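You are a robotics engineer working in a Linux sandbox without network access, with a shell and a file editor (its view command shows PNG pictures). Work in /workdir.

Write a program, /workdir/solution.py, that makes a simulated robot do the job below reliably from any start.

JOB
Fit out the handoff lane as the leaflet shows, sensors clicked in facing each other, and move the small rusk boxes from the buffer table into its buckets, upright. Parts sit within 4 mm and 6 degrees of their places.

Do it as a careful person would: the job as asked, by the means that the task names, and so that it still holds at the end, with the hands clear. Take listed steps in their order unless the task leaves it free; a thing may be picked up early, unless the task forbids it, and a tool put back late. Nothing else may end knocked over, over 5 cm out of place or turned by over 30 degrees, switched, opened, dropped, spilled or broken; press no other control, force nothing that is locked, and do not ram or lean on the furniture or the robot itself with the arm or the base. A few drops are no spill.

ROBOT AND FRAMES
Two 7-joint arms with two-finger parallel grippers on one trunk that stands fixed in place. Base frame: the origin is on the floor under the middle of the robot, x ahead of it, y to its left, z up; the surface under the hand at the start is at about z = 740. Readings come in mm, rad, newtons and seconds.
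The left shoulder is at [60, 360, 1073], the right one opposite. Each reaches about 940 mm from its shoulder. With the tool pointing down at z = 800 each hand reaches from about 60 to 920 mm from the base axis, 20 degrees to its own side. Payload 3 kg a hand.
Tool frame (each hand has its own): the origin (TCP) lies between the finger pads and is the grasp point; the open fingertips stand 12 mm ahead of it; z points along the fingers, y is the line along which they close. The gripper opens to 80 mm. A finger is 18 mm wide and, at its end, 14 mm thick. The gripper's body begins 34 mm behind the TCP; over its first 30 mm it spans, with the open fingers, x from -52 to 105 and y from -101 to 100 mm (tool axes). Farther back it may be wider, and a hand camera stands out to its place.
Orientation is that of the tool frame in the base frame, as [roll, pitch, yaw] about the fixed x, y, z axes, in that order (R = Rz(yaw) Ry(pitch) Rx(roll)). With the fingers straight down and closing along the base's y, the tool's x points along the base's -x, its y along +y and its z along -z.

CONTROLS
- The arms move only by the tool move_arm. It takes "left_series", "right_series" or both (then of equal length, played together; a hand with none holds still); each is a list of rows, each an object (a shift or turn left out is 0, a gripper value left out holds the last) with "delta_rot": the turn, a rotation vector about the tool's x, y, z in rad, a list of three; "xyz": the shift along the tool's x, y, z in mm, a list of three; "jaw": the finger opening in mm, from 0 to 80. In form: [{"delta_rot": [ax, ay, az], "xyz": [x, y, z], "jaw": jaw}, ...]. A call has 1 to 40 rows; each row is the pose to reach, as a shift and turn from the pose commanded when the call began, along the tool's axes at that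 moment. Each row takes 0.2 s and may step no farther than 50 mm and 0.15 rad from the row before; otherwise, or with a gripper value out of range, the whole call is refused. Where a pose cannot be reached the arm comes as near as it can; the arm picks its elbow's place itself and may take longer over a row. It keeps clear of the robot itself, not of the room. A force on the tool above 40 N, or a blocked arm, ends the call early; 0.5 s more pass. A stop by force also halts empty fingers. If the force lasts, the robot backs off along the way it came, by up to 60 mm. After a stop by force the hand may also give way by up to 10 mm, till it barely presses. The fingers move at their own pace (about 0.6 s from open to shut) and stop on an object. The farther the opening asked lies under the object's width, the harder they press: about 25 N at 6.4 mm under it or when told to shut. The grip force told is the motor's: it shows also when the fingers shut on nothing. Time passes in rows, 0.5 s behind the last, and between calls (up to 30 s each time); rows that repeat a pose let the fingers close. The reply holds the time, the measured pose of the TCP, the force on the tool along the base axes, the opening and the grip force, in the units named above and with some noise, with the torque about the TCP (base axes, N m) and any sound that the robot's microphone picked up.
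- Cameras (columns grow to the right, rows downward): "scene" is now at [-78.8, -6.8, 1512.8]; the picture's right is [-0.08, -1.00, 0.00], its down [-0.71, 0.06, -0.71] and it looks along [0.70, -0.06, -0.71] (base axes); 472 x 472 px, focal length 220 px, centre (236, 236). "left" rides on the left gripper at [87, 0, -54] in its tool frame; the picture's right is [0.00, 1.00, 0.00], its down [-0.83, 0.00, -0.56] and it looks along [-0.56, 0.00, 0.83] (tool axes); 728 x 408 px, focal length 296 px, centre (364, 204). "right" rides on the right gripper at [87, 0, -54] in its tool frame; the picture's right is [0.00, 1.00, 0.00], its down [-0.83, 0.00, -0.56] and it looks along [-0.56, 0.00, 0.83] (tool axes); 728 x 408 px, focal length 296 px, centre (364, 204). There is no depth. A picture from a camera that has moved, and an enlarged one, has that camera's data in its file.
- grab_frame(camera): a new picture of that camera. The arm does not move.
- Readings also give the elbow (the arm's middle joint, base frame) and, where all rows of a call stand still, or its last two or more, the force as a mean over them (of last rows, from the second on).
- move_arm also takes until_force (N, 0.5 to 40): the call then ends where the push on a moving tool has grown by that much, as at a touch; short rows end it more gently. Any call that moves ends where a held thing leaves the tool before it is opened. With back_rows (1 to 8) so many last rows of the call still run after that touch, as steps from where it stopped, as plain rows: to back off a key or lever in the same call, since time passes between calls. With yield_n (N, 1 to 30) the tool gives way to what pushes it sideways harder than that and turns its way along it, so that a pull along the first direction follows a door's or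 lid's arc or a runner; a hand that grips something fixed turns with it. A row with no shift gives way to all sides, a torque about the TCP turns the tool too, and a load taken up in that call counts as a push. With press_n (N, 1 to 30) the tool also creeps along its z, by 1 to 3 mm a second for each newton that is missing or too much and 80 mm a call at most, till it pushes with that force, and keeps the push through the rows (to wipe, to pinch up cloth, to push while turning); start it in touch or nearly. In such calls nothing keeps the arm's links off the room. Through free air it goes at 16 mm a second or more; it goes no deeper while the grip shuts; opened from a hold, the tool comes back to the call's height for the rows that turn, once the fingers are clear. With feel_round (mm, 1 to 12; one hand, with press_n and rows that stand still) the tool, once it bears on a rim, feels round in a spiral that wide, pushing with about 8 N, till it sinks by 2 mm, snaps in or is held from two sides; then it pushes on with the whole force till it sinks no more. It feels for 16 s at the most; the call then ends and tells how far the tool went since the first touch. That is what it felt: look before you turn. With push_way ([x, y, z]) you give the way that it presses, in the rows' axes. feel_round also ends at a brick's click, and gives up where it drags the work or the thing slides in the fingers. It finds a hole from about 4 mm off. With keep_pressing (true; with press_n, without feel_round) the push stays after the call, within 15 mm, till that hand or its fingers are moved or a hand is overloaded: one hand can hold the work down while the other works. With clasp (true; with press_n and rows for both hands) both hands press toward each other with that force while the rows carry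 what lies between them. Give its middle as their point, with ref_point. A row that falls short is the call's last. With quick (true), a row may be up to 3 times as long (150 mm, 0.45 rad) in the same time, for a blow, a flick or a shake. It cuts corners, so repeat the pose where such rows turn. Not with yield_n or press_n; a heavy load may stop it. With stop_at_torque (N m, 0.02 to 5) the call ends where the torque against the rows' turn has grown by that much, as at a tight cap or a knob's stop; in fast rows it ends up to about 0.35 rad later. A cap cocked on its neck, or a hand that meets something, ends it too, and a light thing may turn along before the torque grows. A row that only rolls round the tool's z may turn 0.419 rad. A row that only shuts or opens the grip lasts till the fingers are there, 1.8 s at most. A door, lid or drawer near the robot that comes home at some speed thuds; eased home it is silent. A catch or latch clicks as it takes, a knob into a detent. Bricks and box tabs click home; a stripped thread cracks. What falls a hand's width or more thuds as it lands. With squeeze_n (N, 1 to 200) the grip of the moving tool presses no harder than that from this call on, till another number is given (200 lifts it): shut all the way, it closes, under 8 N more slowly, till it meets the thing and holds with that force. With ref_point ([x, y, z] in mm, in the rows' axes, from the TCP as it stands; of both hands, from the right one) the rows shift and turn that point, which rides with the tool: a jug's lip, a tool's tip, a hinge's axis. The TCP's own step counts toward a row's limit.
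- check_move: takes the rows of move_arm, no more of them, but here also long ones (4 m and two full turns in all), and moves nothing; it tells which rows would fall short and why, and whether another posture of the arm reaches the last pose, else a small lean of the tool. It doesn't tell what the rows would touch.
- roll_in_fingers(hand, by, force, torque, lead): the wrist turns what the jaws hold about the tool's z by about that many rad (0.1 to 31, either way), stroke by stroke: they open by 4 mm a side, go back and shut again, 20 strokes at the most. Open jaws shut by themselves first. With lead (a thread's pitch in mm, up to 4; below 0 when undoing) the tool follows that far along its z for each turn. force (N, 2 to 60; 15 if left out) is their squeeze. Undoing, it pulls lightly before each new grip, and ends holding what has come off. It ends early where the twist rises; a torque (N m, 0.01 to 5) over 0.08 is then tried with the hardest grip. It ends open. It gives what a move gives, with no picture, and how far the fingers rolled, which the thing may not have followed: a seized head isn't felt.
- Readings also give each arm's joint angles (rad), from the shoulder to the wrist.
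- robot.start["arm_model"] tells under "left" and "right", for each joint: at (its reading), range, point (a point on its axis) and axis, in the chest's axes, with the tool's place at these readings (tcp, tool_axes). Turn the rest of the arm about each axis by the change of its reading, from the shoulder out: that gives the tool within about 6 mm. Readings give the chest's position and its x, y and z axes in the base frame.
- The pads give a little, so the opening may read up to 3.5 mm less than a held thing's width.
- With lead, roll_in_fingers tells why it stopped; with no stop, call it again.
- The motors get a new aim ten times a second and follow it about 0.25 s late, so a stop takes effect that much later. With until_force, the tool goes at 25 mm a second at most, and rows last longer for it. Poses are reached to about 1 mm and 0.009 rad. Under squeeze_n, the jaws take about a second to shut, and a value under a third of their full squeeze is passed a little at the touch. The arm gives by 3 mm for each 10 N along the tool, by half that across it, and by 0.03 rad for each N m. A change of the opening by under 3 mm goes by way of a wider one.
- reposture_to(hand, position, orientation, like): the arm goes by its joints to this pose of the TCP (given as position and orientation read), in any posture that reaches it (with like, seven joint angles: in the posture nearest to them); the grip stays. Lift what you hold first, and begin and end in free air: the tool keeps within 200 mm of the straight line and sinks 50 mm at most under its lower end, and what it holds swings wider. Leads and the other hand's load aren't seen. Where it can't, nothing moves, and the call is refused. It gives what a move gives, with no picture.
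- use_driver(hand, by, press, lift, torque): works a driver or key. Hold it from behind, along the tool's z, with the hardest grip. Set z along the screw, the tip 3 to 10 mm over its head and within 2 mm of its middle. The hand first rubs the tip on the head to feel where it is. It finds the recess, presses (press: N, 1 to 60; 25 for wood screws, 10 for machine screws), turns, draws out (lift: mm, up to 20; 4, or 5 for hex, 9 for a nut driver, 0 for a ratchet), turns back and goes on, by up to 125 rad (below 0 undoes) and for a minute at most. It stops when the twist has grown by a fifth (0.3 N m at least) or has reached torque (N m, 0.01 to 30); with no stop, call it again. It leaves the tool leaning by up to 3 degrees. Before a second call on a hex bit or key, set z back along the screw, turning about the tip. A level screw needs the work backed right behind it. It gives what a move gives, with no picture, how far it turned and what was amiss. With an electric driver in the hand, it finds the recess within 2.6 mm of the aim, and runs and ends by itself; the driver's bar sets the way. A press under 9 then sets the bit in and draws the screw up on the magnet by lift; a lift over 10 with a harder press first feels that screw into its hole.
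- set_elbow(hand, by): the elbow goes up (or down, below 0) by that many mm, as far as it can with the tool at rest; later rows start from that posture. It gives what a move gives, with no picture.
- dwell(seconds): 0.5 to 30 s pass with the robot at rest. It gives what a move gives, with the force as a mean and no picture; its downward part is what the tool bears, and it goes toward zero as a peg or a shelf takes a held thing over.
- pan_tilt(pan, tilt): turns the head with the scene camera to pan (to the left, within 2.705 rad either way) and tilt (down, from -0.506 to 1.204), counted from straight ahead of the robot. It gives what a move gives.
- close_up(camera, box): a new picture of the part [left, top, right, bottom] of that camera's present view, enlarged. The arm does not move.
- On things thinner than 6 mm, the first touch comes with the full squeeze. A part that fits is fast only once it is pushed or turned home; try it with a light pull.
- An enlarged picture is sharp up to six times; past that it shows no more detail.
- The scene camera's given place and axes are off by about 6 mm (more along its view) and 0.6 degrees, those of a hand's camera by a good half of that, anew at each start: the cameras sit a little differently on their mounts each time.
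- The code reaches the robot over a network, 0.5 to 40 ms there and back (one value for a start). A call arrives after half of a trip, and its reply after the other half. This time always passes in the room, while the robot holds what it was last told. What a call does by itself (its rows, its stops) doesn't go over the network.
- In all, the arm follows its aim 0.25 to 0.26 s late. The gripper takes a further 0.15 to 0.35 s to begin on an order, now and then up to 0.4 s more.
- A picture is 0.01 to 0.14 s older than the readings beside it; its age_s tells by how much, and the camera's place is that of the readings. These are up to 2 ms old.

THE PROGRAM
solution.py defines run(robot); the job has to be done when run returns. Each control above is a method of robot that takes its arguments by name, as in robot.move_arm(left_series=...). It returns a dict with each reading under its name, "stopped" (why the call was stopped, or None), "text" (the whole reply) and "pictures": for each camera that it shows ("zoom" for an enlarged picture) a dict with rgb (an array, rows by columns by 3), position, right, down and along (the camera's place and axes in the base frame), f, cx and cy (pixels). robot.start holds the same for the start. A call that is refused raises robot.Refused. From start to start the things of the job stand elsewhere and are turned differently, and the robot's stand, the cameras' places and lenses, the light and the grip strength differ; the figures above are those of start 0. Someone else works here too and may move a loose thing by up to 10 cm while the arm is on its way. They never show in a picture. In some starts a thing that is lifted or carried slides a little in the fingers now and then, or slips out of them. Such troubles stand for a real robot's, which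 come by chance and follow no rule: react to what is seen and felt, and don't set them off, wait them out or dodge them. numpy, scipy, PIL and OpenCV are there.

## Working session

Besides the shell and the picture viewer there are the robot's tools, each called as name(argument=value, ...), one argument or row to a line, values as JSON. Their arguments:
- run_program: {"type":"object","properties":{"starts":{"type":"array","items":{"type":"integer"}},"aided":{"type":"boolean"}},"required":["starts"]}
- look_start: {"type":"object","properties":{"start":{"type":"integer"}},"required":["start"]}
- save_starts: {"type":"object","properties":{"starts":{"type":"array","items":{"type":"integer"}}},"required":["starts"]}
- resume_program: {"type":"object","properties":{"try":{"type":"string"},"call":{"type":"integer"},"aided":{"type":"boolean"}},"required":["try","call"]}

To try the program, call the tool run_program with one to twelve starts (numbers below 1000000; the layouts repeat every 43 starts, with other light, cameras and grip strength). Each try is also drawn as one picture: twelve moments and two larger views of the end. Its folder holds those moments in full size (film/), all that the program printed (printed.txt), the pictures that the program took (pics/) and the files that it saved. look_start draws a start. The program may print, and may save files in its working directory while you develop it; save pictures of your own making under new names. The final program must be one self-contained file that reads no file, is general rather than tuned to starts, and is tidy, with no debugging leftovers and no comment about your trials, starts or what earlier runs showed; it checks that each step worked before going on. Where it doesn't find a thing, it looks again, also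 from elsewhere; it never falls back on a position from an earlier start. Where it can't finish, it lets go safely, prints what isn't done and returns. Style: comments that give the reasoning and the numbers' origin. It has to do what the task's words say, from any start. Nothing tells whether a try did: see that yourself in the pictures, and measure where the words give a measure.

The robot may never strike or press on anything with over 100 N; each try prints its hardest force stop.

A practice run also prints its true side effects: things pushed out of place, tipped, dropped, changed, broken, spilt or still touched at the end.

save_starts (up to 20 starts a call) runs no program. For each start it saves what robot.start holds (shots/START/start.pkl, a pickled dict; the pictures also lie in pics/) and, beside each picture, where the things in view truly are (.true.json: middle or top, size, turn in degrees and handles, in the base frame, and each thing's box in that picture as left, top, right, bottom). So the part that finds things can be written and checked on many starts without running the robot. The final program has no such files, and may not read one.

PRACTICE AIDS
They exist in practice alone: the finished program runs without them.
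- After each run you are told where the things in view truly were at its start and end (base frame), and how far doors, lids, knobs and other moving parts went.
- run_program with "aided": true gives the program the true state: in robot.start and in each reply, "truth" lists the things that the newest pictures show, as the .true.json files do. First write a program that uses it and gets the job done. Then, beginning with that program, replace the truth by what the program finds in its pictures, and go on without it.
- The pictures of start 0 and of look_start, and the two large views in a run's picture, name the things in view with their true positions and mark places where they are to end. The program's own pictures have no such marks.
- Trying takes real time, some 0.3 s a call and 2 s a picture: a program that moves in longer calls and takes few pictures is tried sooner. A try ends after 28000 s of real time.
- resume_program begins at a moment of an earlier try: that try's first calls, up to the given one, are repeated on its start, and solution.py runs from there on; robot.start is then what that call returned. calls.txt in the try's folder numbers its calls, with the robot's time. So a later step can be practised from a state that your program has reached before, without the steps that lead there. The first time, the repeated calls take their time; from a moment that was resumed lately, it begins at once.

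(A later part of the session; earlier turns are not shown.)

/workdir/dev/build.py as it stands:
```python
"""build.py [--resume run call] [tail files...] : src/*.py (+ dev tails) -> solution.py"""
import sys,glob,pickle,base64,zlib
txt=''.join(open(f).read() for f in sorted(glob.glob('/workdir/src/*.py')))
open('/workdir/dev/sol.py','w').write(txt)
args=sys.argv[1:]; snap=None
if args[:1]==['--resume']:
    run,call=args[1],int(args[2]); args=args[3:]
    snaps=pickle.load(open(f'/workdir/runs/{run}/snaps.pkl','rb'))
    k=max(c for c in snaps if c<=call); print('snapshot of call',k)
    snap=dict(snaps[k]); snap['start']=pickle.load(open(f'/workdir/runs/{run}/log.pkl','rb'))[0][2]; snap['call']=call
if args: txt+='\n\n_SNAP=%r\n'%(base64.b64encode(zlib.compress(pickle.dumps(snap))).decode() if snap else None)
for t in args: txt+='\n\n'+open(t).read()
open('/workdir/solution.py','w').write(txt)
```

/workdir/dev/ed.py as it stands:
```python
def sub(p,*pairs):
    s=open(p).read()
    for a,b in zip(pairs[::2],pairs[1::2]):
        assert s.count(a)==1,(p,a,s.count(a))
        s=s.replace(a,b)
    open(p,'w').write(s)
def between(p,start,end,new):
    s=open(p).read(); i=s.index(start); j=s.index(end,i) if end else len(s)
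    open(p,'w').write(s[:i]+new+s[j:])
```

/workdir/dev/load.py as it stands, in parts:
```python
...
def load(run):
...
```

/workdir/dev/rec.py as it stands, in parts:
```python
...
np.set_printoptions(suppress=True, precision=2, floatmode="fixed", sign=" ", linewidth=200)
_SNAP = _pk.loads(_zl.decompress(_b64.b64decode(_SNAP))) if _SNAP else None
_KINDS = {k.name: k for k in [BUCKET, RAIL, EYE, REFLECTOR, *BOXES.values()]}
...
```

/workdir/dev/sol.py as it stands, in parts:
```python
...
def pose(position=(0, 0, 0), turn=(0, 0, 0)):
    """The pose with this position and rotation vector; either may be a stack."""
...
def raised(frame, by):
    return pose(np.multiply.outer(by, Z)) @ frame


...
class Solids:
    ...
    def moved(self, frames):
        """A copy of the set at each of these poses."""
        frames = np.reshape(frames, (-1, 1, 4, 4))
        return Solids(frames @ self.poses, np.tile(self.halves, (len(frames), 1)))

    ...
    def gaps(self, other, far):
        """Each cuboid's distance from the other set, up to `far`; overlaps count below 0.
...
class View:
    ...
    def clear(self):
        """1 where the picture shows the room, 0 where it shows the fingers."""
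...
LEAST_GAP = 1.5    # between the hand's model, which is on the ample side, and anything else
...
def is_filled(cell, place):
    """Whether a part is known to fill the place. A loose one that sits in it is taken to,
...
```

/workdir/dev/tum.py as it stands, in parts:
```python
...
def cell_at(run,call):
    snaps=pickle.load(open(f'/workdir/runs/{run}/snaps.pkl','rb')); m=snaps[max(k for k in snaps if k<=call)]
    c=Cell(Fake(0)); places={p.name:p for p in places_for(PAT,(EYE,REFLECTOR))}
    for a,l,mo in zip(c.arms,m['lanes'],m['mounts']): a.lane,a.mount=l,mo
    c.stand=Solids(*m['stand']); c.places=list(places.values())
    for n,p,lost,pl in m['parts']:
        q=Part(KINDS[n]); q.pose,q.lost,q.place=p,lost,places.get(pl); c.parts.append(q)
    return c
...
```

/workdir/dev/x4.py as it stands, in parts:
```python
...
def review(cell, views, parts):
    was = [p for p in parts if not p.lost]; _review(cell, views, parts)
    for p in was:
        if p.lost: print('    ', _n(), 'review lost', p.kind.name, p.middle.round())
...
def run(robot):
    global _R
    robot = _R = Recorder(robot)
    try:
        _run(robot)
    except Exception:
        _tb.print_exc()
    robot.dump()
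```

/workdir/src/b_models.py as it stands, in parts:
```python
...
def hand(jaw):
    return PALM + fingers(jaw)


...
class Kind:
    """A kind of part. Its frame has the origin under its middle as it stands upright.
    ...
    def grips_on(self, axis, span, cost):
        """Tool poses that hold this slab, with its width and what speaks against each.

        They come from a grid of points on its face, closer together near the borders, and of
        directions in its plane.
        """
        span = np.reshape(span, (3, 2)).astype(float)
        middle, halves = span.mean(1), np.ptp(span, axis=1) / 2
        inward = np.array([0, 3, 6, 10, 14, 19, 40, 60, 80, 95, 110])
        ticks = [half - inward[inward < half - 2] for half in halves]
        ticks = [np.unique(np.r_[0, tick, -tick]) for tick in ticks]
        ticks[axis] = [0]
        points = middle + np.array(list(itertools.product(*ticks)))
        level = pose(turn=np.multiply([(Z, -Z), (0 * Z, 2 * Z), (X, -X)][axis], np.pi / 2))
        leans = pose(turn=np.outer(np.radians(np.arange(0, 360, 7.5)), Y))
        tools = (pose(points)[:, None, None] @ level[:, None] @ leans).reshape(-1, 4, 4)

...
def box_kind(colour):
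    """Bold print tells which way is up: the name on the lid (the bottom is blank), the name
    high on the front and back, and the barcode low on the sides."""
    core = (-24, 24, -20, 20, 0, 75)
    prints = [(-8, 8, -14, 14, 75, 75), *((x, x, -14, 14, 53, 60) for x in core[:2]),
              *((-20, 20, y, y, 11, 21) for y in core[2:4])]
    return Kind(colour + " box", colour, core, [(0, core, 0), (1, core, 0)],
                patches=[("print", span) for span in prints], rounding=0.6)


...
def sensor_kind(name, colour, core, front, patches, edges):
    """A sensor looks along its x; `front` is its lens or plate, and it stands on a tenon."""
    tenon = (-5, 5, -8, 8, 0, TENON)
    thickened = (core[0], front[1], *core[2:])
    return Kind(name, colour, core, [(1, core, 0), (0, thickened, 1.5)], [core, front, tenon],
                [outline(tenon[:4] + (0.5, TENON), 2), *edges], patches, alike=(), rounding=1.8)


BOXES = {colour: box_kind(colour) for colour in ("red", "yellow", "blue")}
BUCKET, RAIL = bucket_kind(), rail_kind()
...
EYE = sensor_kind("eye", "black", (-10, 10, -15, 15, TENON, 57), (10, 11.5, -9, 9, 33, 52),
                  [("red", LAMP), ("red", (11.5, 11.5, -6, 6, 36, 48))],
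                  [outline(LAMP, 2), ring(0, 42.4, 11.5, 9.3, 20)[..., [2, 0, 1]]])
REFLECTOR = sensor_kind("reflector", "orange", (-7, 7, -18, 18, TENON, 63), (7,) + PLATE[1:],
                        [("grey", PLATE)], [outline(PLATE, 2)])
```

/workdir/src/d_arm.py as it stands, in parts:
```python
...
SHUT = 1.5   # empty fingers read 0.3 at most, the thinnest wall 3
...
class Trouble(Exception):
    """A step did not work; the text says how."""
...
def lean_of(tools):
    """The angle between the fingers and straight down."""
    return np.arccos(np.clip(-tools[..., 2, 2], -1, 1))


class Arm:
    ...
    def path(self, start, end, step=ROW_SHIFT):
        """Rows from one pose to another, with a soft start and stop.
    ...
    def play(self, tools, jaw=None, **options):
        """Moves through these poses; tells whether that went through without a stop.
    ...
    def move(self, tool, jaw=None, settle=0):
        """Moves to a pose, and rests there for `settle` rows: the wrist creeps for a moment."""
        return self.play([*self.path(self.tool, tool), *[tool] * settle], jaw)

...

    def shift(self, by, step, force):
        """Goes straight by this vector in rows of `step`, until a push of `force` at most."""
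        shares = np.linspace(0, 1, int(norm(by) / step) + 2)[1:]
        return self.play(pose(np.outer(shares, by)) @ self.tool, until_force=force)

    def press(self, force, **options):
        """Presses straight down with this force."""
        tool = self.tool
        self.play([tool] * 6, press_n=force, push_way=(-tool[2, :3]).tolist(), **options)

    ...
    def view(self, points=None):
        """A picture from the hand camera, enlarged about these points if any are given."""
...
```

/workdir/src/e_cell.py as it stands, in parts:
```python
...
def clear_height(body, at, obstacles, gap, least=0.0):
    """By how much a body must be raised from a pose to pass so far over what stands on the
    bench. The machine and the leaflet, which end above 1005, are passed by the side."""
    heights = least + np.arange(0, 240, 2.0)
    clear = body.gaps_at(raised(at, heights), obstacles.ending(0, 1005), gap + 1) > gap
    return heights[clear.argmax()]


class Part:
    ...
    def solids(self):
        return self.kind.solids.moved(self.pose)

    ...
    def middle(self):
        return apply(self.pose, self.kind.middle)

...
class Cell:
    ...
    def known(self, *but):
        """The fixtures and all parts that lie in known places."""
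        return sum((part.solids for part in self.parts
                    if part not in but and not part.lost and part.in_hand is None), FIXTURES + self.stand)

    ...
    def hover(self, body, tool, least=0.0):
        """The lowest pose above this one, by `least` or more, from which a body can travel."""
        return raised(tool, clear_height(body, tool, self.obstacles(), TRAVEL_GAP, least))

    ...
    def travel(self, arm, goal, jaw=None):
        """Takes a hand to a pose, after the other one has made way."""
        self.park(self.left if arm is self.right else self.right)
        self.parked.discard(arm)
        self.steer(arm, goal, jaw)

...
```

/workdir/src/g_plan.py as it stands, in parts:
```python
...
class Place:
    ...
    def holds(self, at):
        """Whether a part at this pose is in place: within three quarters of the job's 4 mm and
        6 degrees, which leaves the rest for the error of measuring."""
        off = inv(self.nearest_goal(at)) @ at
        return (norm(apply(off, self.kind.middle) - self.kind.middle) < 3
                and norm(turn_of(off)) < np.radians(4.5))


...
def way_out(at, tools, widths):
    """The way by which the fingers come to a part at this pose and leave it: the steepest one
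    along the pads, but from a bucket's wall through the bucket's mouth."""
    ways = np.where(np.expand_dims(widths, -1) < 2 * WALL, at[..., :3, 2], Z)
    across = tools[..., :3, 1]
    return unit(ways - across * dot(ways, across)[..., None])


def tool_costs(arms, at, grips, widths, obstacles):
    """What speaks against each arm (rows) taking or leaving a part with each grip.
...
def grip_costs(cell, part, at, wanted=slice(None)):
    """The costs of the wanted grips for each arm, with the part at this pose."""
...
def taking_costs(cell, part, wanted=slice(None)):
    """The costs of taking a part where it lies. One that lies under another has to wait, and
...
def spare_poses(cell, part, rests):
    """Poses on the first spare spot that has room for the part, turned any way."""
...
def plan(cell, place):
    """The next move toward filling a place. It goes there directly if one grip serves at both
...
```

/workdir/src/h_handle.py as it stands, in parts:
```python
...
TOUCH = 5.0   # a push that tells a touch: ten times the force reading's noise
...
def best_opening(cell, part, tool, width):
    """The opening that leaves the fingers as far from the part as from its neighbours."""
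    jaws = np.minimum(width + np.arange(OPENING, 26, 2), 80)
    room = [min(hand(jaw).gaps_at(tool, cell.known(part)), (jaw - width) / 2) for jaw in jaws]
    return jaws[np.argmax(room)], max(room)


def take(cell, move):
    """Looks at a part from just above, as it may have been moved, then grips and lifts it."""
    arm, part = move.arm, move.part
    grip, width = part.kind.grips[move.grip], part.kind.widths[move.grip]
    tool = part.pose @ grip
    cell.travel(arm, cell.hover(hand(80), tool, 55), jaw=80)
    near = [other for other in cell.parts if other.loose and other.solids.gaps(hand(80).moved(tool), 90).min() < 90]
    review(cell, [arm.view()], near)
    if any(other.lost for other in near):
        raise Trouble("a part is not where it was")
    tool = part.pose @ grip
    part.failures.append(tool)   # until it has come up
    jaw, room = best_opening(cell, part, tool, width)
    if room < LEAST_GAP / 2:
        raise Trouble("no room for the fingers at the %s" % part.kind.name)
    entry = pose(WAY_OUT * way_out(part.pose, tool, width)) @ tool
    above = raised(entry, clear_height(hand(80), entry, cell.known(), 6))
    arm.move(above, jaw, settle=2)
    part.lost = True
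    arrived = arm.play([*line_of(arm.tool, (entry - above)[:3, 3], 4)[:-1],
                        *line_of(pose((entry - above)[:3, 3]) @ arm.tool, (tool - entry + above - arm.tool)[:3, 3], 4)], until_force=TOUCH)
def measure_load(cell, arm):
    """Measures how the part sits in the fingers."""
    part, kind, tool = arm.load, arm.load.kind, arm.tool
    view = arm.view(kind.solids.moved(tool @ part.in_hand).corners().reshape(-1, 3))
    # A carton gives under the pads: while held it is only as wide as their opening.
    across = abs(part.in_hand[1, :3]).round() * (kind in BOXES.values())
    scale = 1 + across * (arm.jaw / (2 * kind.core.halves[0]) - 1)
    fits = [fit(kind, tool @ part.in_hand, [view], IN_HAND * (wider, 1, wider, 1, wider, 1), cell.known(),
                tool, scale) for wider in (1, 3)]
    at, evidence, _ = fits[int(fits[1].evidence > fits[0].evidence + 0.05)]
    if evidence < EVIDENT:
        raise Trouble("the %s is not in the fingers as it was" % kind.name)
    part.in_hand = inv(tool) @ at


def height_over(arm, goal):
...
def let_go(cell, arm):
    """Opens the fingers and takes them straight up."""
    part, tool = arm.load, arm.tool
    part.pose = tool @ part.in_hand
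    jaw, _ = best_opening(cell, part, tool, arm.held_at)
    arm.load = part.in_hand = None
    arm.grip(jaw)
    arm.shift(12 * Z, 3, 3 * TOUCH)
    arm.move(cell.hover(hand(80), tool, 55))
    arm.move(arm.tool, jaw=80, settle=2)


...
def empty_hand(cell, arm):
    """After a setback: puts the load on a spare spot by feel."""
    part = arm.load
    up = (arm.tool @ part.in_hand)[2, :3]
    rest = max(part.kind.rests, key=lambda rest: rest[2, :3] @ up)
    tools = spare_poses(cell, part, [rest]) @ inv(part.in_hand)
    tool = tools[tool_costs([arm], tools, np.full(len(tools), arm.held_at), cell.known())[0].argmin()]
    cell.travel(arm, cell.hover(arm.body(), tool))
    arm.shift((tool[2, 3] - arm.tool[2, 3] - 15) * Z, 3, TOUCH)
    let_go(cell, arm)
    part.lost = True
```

```bash
cd /workdir && python - <<'E'
import sys; sys.path.insert(0,'dev')
from ed import *
between('src/d_arm.py','    def shift(self','    def press(','''    def shift(self, legs, step, force):
        """Goes straight by a vector, or by several in turn, in rows of `step`, until a push of
        `force` at most."""
        legs = np.atleast_2d(legs)
        counts = np.ceil(norm(legs, axis=1) / step).astype(int)
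        rows = np.repeat(legs / np.maximum(counts, 1)[:, None], counts, axis=0)
        return self.play(pose(rows.cumsum(0)) @ self.tool, until_force=force)

''')
between('src/h_handle.py','def take(cell','def measure_load','''def take(cell, move):
    """Looks at a part from just above, as it may have been moved, then grips and lifts it."""
    arm, part = move.arm, move.part
    grip, width = part.kind.grips[move.grip], part.kind.widths[move.grip]
    tool = part.pose @ grip
    way = WAY_OUT * way_out(part.pose, tool, width)
    cell.travel(arm, cell.hover(hand(80), pose(way) @ tool, 10), jaw=80)
    near = [other for other in cell.parts
            if other.loose and other.solids.gaps(hand(80).moved(tool), 90).min() < 90]
    review(cell, [arm.view()], near)
    if any(other.lost for other in near):
        raise Trouble("a part is not where it was")

    tool = part.pose @ grip
    part.failures.append(tool)   # it counts as one until the part has come up
    jaw, room = best_opening(cell, part, tool, width)
    if room < LEAST_GAP / 2:
        raise Trouble("no room for the fingers at the %s" % part.kind.name)
    entry = pose(way) @ tool
    arm.move(raised(entry, clear_height(hand(80), entry, cell.known(), 6)), jaw, settle=2)
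    arrived = arm.shift([(entry - arm.tool)[:3, 3], -way], 4, TOUCH)
    if arrived:
        arm.grip(0)
    if not arrived or not max(width - 5, SHUT) < arm.jaw < width + 2.5:   # the pads give by 3.5
        part.lost = True
        arm.grip(jaw)
        arm.shift(way, 5, 3 * TOUCH)
        raise Trouble("the fingers %s the %s" % (
            "did not close on" if arrived else "met something near", part.kind.name))
    arm.load, arm.held_at, part.in_hand = part, arm.jaw, inv(arm.tool) @ part.pose
    if not arm.shift(20 * Z, 5, 3 * TOUCH):
        raise Trouble("the %s does not come up" % part.kind.name)
    part.failures.clear()


''')
sub('src/h_handle.py','''    """Opens the fingers and takes them straight up."""''','''    """Opens the fingers and takes them out and up."""''',
'''    arm.shift(12 * Z, 3, 3 * TOUCH)
    arm.move(cell.hover(hand(80), tool, 55))
''','''    way = way_out(part.pose, tool, arm.held_at)
    arm.shift(way * (12 if way[2] > 0.99 else WAY_OUT), 3, 3 * TOUCH)
    arm.move(cell.hover(hand(80), pose(WAY_OUT * way) @ tool, 10))
''',
'''    tools = spare_poses(cell, part, [rest]) @ inv(part.in_hand)
    tool = tools[tool_costs([arm], tools, np.full(len(tools), arm.held_at), cell.known())[0].argmin()]
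''','''    spots, grip = spare_poses(cell, part, [rest]), inv(part.in_hand)
    costs = tool_costs([arm], spots, grip, np.full(len(spots), arm.held_at), cell.known())
    tool = spots[costs.argmin()] @ grip
''')
sub('dev/rec.py',"_SNAP = _pk","""_TR = open('trace.txt', 'w'); _print = print
def print(*a):
    _print(*a, file=_TR, flush=True)
    s = ' '.join(map(str, a))
    if s.startswith(('Giving', 'Not done', 'The ', 'cpu', 'REFUSED')): _print(s[:200])
_SNAP = _pk""")
sub('dev/x4.py','''        _tb.print_exc()
''','''        _tb.print_exc(); print(_tb.format_exc())
''')
E
python dev/build.py
cat > dev/t6.py <<'E'
from tum import *
def case(run):
    c=cell_at(run,10**6); pl={p.name:p for p in c.places}
    for q,(n,p,lost,place) in zip(c.parts,pickle.load(open(f'/workdir/dev/case_{run}.pkl','rb'))): q.pose,q.lost,q.place=p,lost,pl.get(place)
    return c
def sim(c,verbose=False):
    for place in c.places:
        for k in range(6):
            if is_filled(c,place): break
            t0=time.time()
            try: m=plan(c,place)
            except Trouble as e: print('  !!',place.name,e); return
            if not np.isfinite(m.cost): print('  !! inf',place.name); return
            g=m.part.kind.grips[m.grip]
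            if verbose or not place.holds(m.goal) or m.part.pose[2,2]<0.99 or m.cost>8: print('   ',place.name,'cost %.1f'%m.cost,m.arm.side,m.part.kind.name,m.part.middle.round(),m.part.pose[:3,2],'->',m.goal[:3,3].round(),m.goal[:3,2],'w',m.part.kind.widths[m.grip],g[:3,3].round(),np.degrees(lean_of(np.array([m.part.pose,m.goal])@g)).round(),'%.1fs'%(time.time()-t0))
            m.part.pose=m.goal
if __name__=='__main__':
    for st in sys.argv[1:]:
        run='017_start'+st; print(run); sim(case(run) if st!='1' else cell_at(run,10**6))
E
cd dev; timeout 570 python t6.py 1 0 2 3 4 5 6 7 8 9 10 11
```

```text
017_start1
    bucket 4 cost 7.7 left bucket [-227.  -77.  768.] [-0.99 -0.15 -0.  ] -> [-290.   70.  740.] [0. 0. 1.] w 3.5 [ 0. 63. 30.] [53. 38.] 2.6s
    eye cost 6.2 right eye [  12. -191.  753.] [-0.35 -0.93  0.12] -> [-290.   70.  740.] [0. 0. 1.] w 30.0 [-10.   0.  47.] [46. 38.] 2.4s
017_start0
017_start2
    bucket 3 cost 2.4 left bucket [-42. -93. 801.] [ 0.01 -0.18  0.98] -> [-39.   0. 780.] [0. 0. 1.] w 3.5 [-27. -25.  30.] [4. 8.] 0.7s
    eye cost 1.9 right reflector [  69. -550.  778.] [0. 0. 1.] -> [-290.   70.  740.] [0. 0. 1.] w 36.0 [ 0.  0. 38.] [15. 15.] 1.0s
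    eye cost 1.8 right reflector [-290.   70.  778.] [0. 0. 1.] -> [-290.   70.  740.] [0. 0. 1.] w 36.0 [ 0.  0. 38.] [15. 15.] 1.4s
    eye cost 1.8 right reflector [-290.   70.  778.] [0. 0. 1.] -> [-290.   70.  740.] [0. 0. 1.] w 36.0 [ 0.  0. 38.] [15. 15.] 1.3s
    eye cost 1.8 right reflector [-290.   70.  778.] [0. 0. 1.] -> [-290.   70.  740.] [0. 0. 1.] w 36.0 [ 0.  0. 38.] [15. 15.] 1.5s
    eye cost 1.8 right reflector [-290.   70.  778.] [0. 0. 1.] -> [-290.   70.  740.] [0. 0. 1.] w 36.0 [ 0.  0. 38.] [15. 15.] 1.5s
    eye cost 1.8 right reflector [-290.   70.  778.] [0. 0. 1.] -> [-290.   70.  740.] [0. 0. 1.] w 36.0 [ 0.  0. 38.] [15. 15.] 1.5s
017_start3
017_start4
    bucket 3 cost 1.9 right bucket [ -18. -140.  781.] [ 0.01 -0.37  0.93] -> [-39.   0. 780.] [0. 0. 1.] w 3.5 [27.  0. 27.] [22.  0.] 0.9s
017_start5
    bucket 3 cost 1.7 right bucket [ -22. -203.  765.] [ 0.12 -0.3   0.95] -> [-39.   0. 780.] [0. 0. 1.] w 3.5 [27.  0. 27.] [18.  0.] 0.9s
    eye cost 10.7 right eye [  96. -129.  775.] [ 0. -0.  1.] -> [-117.  122.  807.] [0. 0. 1.] w 21.5 [  1. -15.  51.] [68. 68.] 0.4s
017_start6
    right box of row 2 cost 1.8 right blue box [ 48. -14. 836.] [0.51 0.   0.86] -> [ 39. -42. 791.] [0. 0. 1.] w 40.0 [ 0.  0. 69.] [ 8. 23.] 0.6s
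017_start7
017_start8
    reflector cost 0.4 right yellow box [-46. 222. 817.] [ 0. -0.  1.] -> [-290.   70.  740.] [0. 0. 1.] w 40.0 [ 0.  0. 61.] [15. 15.] 6.9s
    reflector cost 0.3 right yellow box [-290.   70.  778.] [0. 0. 1.] -> [-290.   70.  740.] [0. 0. 1.] w 40.0 [ 0.  0. 56.] [15. 15.] 7.5s
    reflector cost 0.3 right yellow box [-290.   70.  778.] [0. 0. 1.] -> [-290.   70.  740.] [0. 0. 1.] w 40.0 [ 0.  0. 56.] [15. 15.] 10.0s
    reflector cost 0.3 right yellow box [-290.   70.  778.] [0. 0. 1.] -> [-290.   70.  740.] [0. 0. 1.] w 40.0 [ 0.  0. 56.] [15. 15.] 10.3s
    reflector cost 0.3 right yellow box [-290.   70.  778.] [0. 0. 1.] -> [-290.   70.  740.] [0. 0. 1.] w 40.0 [ 0.  0. 56.] [15. 15.] 10.0s
    reflector cost 0.3 right yellow box [-290.   70.  778.] [0. 0. 1.] -> [-290.   70.  740.] [0. 0. 1.] w 40.0 [ 0.  0. 56.] [15. 15.] 10.2s
017_start9
017_start10
017_start11
```

```bash
cd /workdir/dev; cat > t7.py <<'E'
from t6 import *
for run,kind in (('017_start2',EYE),('017_start8',REFLECTOR),('017_start5',EYE)):
    c=case(run)
    for place in c.places[:6]:
        if not is_filled(c,place):
            m=plan(c,place); m.part.pose=place.pose; is_filled(c,place)
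    p=[p for p in c.parts if p.kind is kind][0]
    print(run,p.pose,p.lost,c.left.lane[:3,3])
    t=taking_costs(c,p); ok=np.isfinite(t); print(ok.sum(1))
    for a in (0,1):
      for w in np.unique(kind.widths):
        s=ok[a]&(kind.widths==w)
        if s.any():
            T=p.pose@kind.grips[s]; print(a,w,s.sum(),np.degrees(lean_of(T)).min(),t[a,s].min(), np.unique((kind.grips[s][:,:3,2]*10).round(),axis=0).tolist())
    print([(q.kind.name,q.middle.round()) for q in c.parts if q.loose and q.solids.gaps(p.solids,200).min()<120])
E
python t7.py
```

```text
017_start2 [[   0.13    0.09    0.99   27.02]
 [  -0.03    1.     -0.09 -144.14]
 [  -0.99   -0.02    0.13  746.74]
 [   0.      0.      0.      1.  ]] False [664.9  -49.94  -0.04]
[0 0]
[('eye', array([  62., -147.,  751.]))]
017_start8 [[  -0.1    -0.1    -0.99  140.59]
 [  -0.04   -0.99    0.11 -397.97]
 [  -0.99    0.05    0.1   744.93]
 [   0.      0.      0.      1.  ]] False [665.07   0.02  -0.02]
[ 0 34]
1 36.0 34 3.3763103551038363 2.0568865226739907 [[10.0, 0.0, -3.0], [10.0, 0.0, -1.0], [10.0, 0.0, 0.0], [10.0, 0.0, 1.0], [10.0, 0.0, 3.0]]
[('eye', array([ -15., -368.,  775.])), ('reflector', array([ 103., -394.,  749.]))]
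017_start5 [[   0.81    0.59    0.     95.7 ]
 [  -0.59    0.81   -0.   -129.01]
 [  -0.      0.      1.    739.83]
 [   0.      0.      0.      1.  ]] False [715.04  50.23   0.14]
[ 0 42]
1 21.5 42 45.008521204545275 2.9864769172810384 [[-0.0, 7.0, -7.0], [-0.0, 8.0, -6.0], [-0.0, 9.0, -5.0], [-0.0, 9.0, -4.0]]
[('eye', array([  96., -129.,  775.]))]
```

```bash
cd /workdir/dev; cat > t8.py <<'E'
from t6 import *
c=case('017_start8')
for kind in (REFLECTOR,EYE):
    p=[p for p in c.parts if p.kind is kind][0]
    F=[]
    for r in kind.rests:
        sp=spare_poses(c,p,[r]); t=np.array([grip_costs(c,p,s) for s in sp]).min((0,1)); F.append(np.isfinite(t)); print(kind.name,r[2,:3].round(),F[-1].sum())
    F=np.array(F).astype(int); print(F@F.T)
    g=kind.grips[(kind.widths==kind.widths.max())]
    a=np.degrees(np.arctan2(g[:,0,2],-g[:,2,2])).round(); print(np.unique(a,return_counts=True))
    if kind is REFLECTOR:
        t=np.isfinite(taking_costs(c,p)).any(0); print(F@t)
E
python t8.py
```

```text
reflector [0. 0. 1.] 3319
reflector [0. 1. 0.] 1736
reflector [ 0. -1.  0.] 1736
reflector [-1.  0.  0.] 64
reflector [1. 0. 0.] 20
reflector [ 0.  0. -1.] 2420
[[3319  291  291    0    0    0]
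 [ 291 1736    0    0    0  201]
 [ 291    0 1736    0    0  201]
 [   0    0    0   64    0    0]
 [   0    0    0    0   20    0]
 [   0  201  201    0    0 2420]]
(array([-172., -165., -158., -150., -142., -135., -128., -120., -113., -105.,  -98.,  -97.,  -90.,  -82.,  -75.,  -68.,  -60.,  -52.,  -45.,  -38.,  -30.,  -23.,  -22.,  -15.,   -7.,    0.,    7.,
         15.,   22.,   23.,   30.,   38.,   45.,   52.,   60.,   68.,   75.,   82.,   90.,   97.,   98.,  105.,  113.,  120.,  128.,  135.,  142.,  150.,  158.,  165.,  172.,  180.]), array([42, 42, 42, 48, 62, 70, 78, 76, 77, 79, 33, 33, 66, 66, 79, 77, 76, 78, 74, 69, 60, 29, 29, 60, 60, 60, 60, 60, 29, 29, 60, 70, 74, 78, 76, 77, 79, 66, 66, 33, 33, 79, 77, 76, 78, 70, 62, 48,
       42, 42, 42, 30]))
[0 0 0 6 0 0]
eye [0. 0. 1.] 3726
eye [0. 1. 0.] 1256
eye [ 0. -1.  0.] 1256
eye [-1.  0.  0.] 638
eye [1. 0. 0.] 542
eye [ 0.  0. -1.] 2398
[[3726  188  188   67   67    0]
 [ 188 1256    0    0    0  108]
 [ 188    0 1256    0    0  108]
 [  67    0    0  638    0   33]
 [  67    0    0    0  542   33]
 [   0  108  108   33   33 2398]]
(array([-172., -165., -158., -150., -142., -135., -128., -120., -113., -105.,  -98.,  -97.,  -90.,  -82.,  -75.,  -68.,  -60.,  -52.,  -45.,  -38.,  -30.,  -23.,  -22.,  -15.,   -7.,   -0.,    7.,
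         15.,   22.,   23.,   30.,   38.,   45.,   52.,   60.,   68.,   75.,   82.,   90.,   97.,   98.,  105.,  113.,  120.,  128.,  135.,  142.,  150.,  158.,  165.,  172.,  180.]), array([ 64,  64,  68,  82,  96, 108, 123, 123, 123, 126,  56,  56, 106, 112, 126, 123, 123, 123, 116, 110, 104,  50,  51, 102, 106,  90, 106, 102,  51,  50, 104, 110, 116, 123, 123, 123, 126, 112,
       106,  56,  56, 126, 123, 123, 123, 108,  96,  82,  68,  64,  64,  50]))
```

```bash
cd /workdir && python - <<'E'
import sys; sys.path.insert(0,'dev')
from ed import *
sub('src/b_models.py','inward = np.array([0, 3, 6,','inward = np.array([-3, 0, 3, 6,',
'[(0, core, 0), (1, core, 0)],','[(0, core, 0), (1, core, 0), (2, core, 3)],',
'''    return Kind(name, colour, core, [(1, core, 0), (0, thickened, 1.5)], [core, front, tenon],
''','''    faces = [(1, core, 0), (0, thickened, 1.5), (2, (-8, 8, -10, 10, 0, core[5]), 3)]
    return Kind(name, colour, core, faces, [core, front, tenon],
''')
E
python dev/build.py; cd dev; time python t8.py | grep -v array | head -40; python -c "
from sol import *
print([(k.name,len(k.grips)) for k in (BUCKET,RAIL,EYE,REFLECTOR,BOXES['red'])])"; timeout 500 python t6.py 2 8 5
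```

```text
reflector [0. 0. 1.] 3541
reflector [0. 1. 0.] 2297
reflector [ 0. -1.  0.] 2297
reflector [-1.  0.  0.] 320
reflector [1. 0. 0.] 256
reflector [ 0.  0. -1.] 2610
[[3541  318  318   14   14    0]
 [ 318 2297    0    0    0  220]
 [ 318    0 2297    0    0  220]
 [  14    0    0  320    0    7]
 [  14    0    0    0  256    7]
 [   0  220  220    7    7 2610]]
[ 0  0  0 51  0  0]
eye [0. 0. 1.] 3942
eye [0. 1. 0.] 1723
eye [ 0. -1.  0.] 1723
eye [-1.  0.  0.] 1100
eye [1. 0. 0.] 908
eye [ 0.  0. -1.] 2578
[[3942  210  210   87   87    0]
 [ 210 1723    0    1    1  121]
 [ 210    0 1723    1    1  121]
 [  87    1    1 1100    0   44]
 [  87    1    1    0  908   44]
 [   0  121  121   44   44 2578]]
[('bucket', 8642), ('rail', 9216), ('eye', 14128), ('reflector', 12957), ('red box', 22396)]
017_start2
    bucket 3 cost 2.4 left bucket [-42. -93. 801.] [ 0.01 -0.18  0.98] -> [-39.   0. 780.] [0. 0. 1.] w 3.5 [-27. -25.  30.] [4. 8.] 1.2s
    eye cost 17.1 right eye [  62. -147.  751.] [ 0.99 -0.09  0.13] -> [-265.   45.  752.] [-0.71  0.71  0.  ] w 57.0 [-11.   0.  28.] [10.  8.] 12.9s
    eye cost 7.0 right eye [-290.   70.  752.] [-0.71  0.71  0.  ] -> [-290.   70.  740.] [0. 0. 1.] w 30.0 [-10.   0.  47.] [45. 45.] 2.7s
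017_start8
    reflector cost 13.4 right reflector [ 103. -394.  749.] [-0.99  0.11  0.1 ] -> [-317.   43.  748.] [0.71 0.71 0.  ] w 36.0 [-10.   0.  53.] [3. 8.] 11.6s
    reflector cost 7.8 right reflector [-290.   70.  748.] [0.71 0.71 0.  ] -> [-117. -122.  807.] [0. 0. 1.] w 36.0 [-10.   0.  49.] [37. 52.] 0.3s
017_start5
    bucket 3 cost 1.7 right bucket [ -22. -203.  765.] [ 0.12 -0.3   0.95] -> [-39.   0. 780.] [0. 0. 1.] w 3.5 [27.  0. 27.] [18.  0.] 0.9s
    eye cost 10.6 right eye [  96. -129.  775.] [ 0. -0.  1.] -> [-117.  122.  807.] [0. 0. 1.] w 21.5 [  1. -18.  51.] [68. 68.] 0.5s
real	0m26.892s
user	0m23.636s
sys	0m0.911s
```

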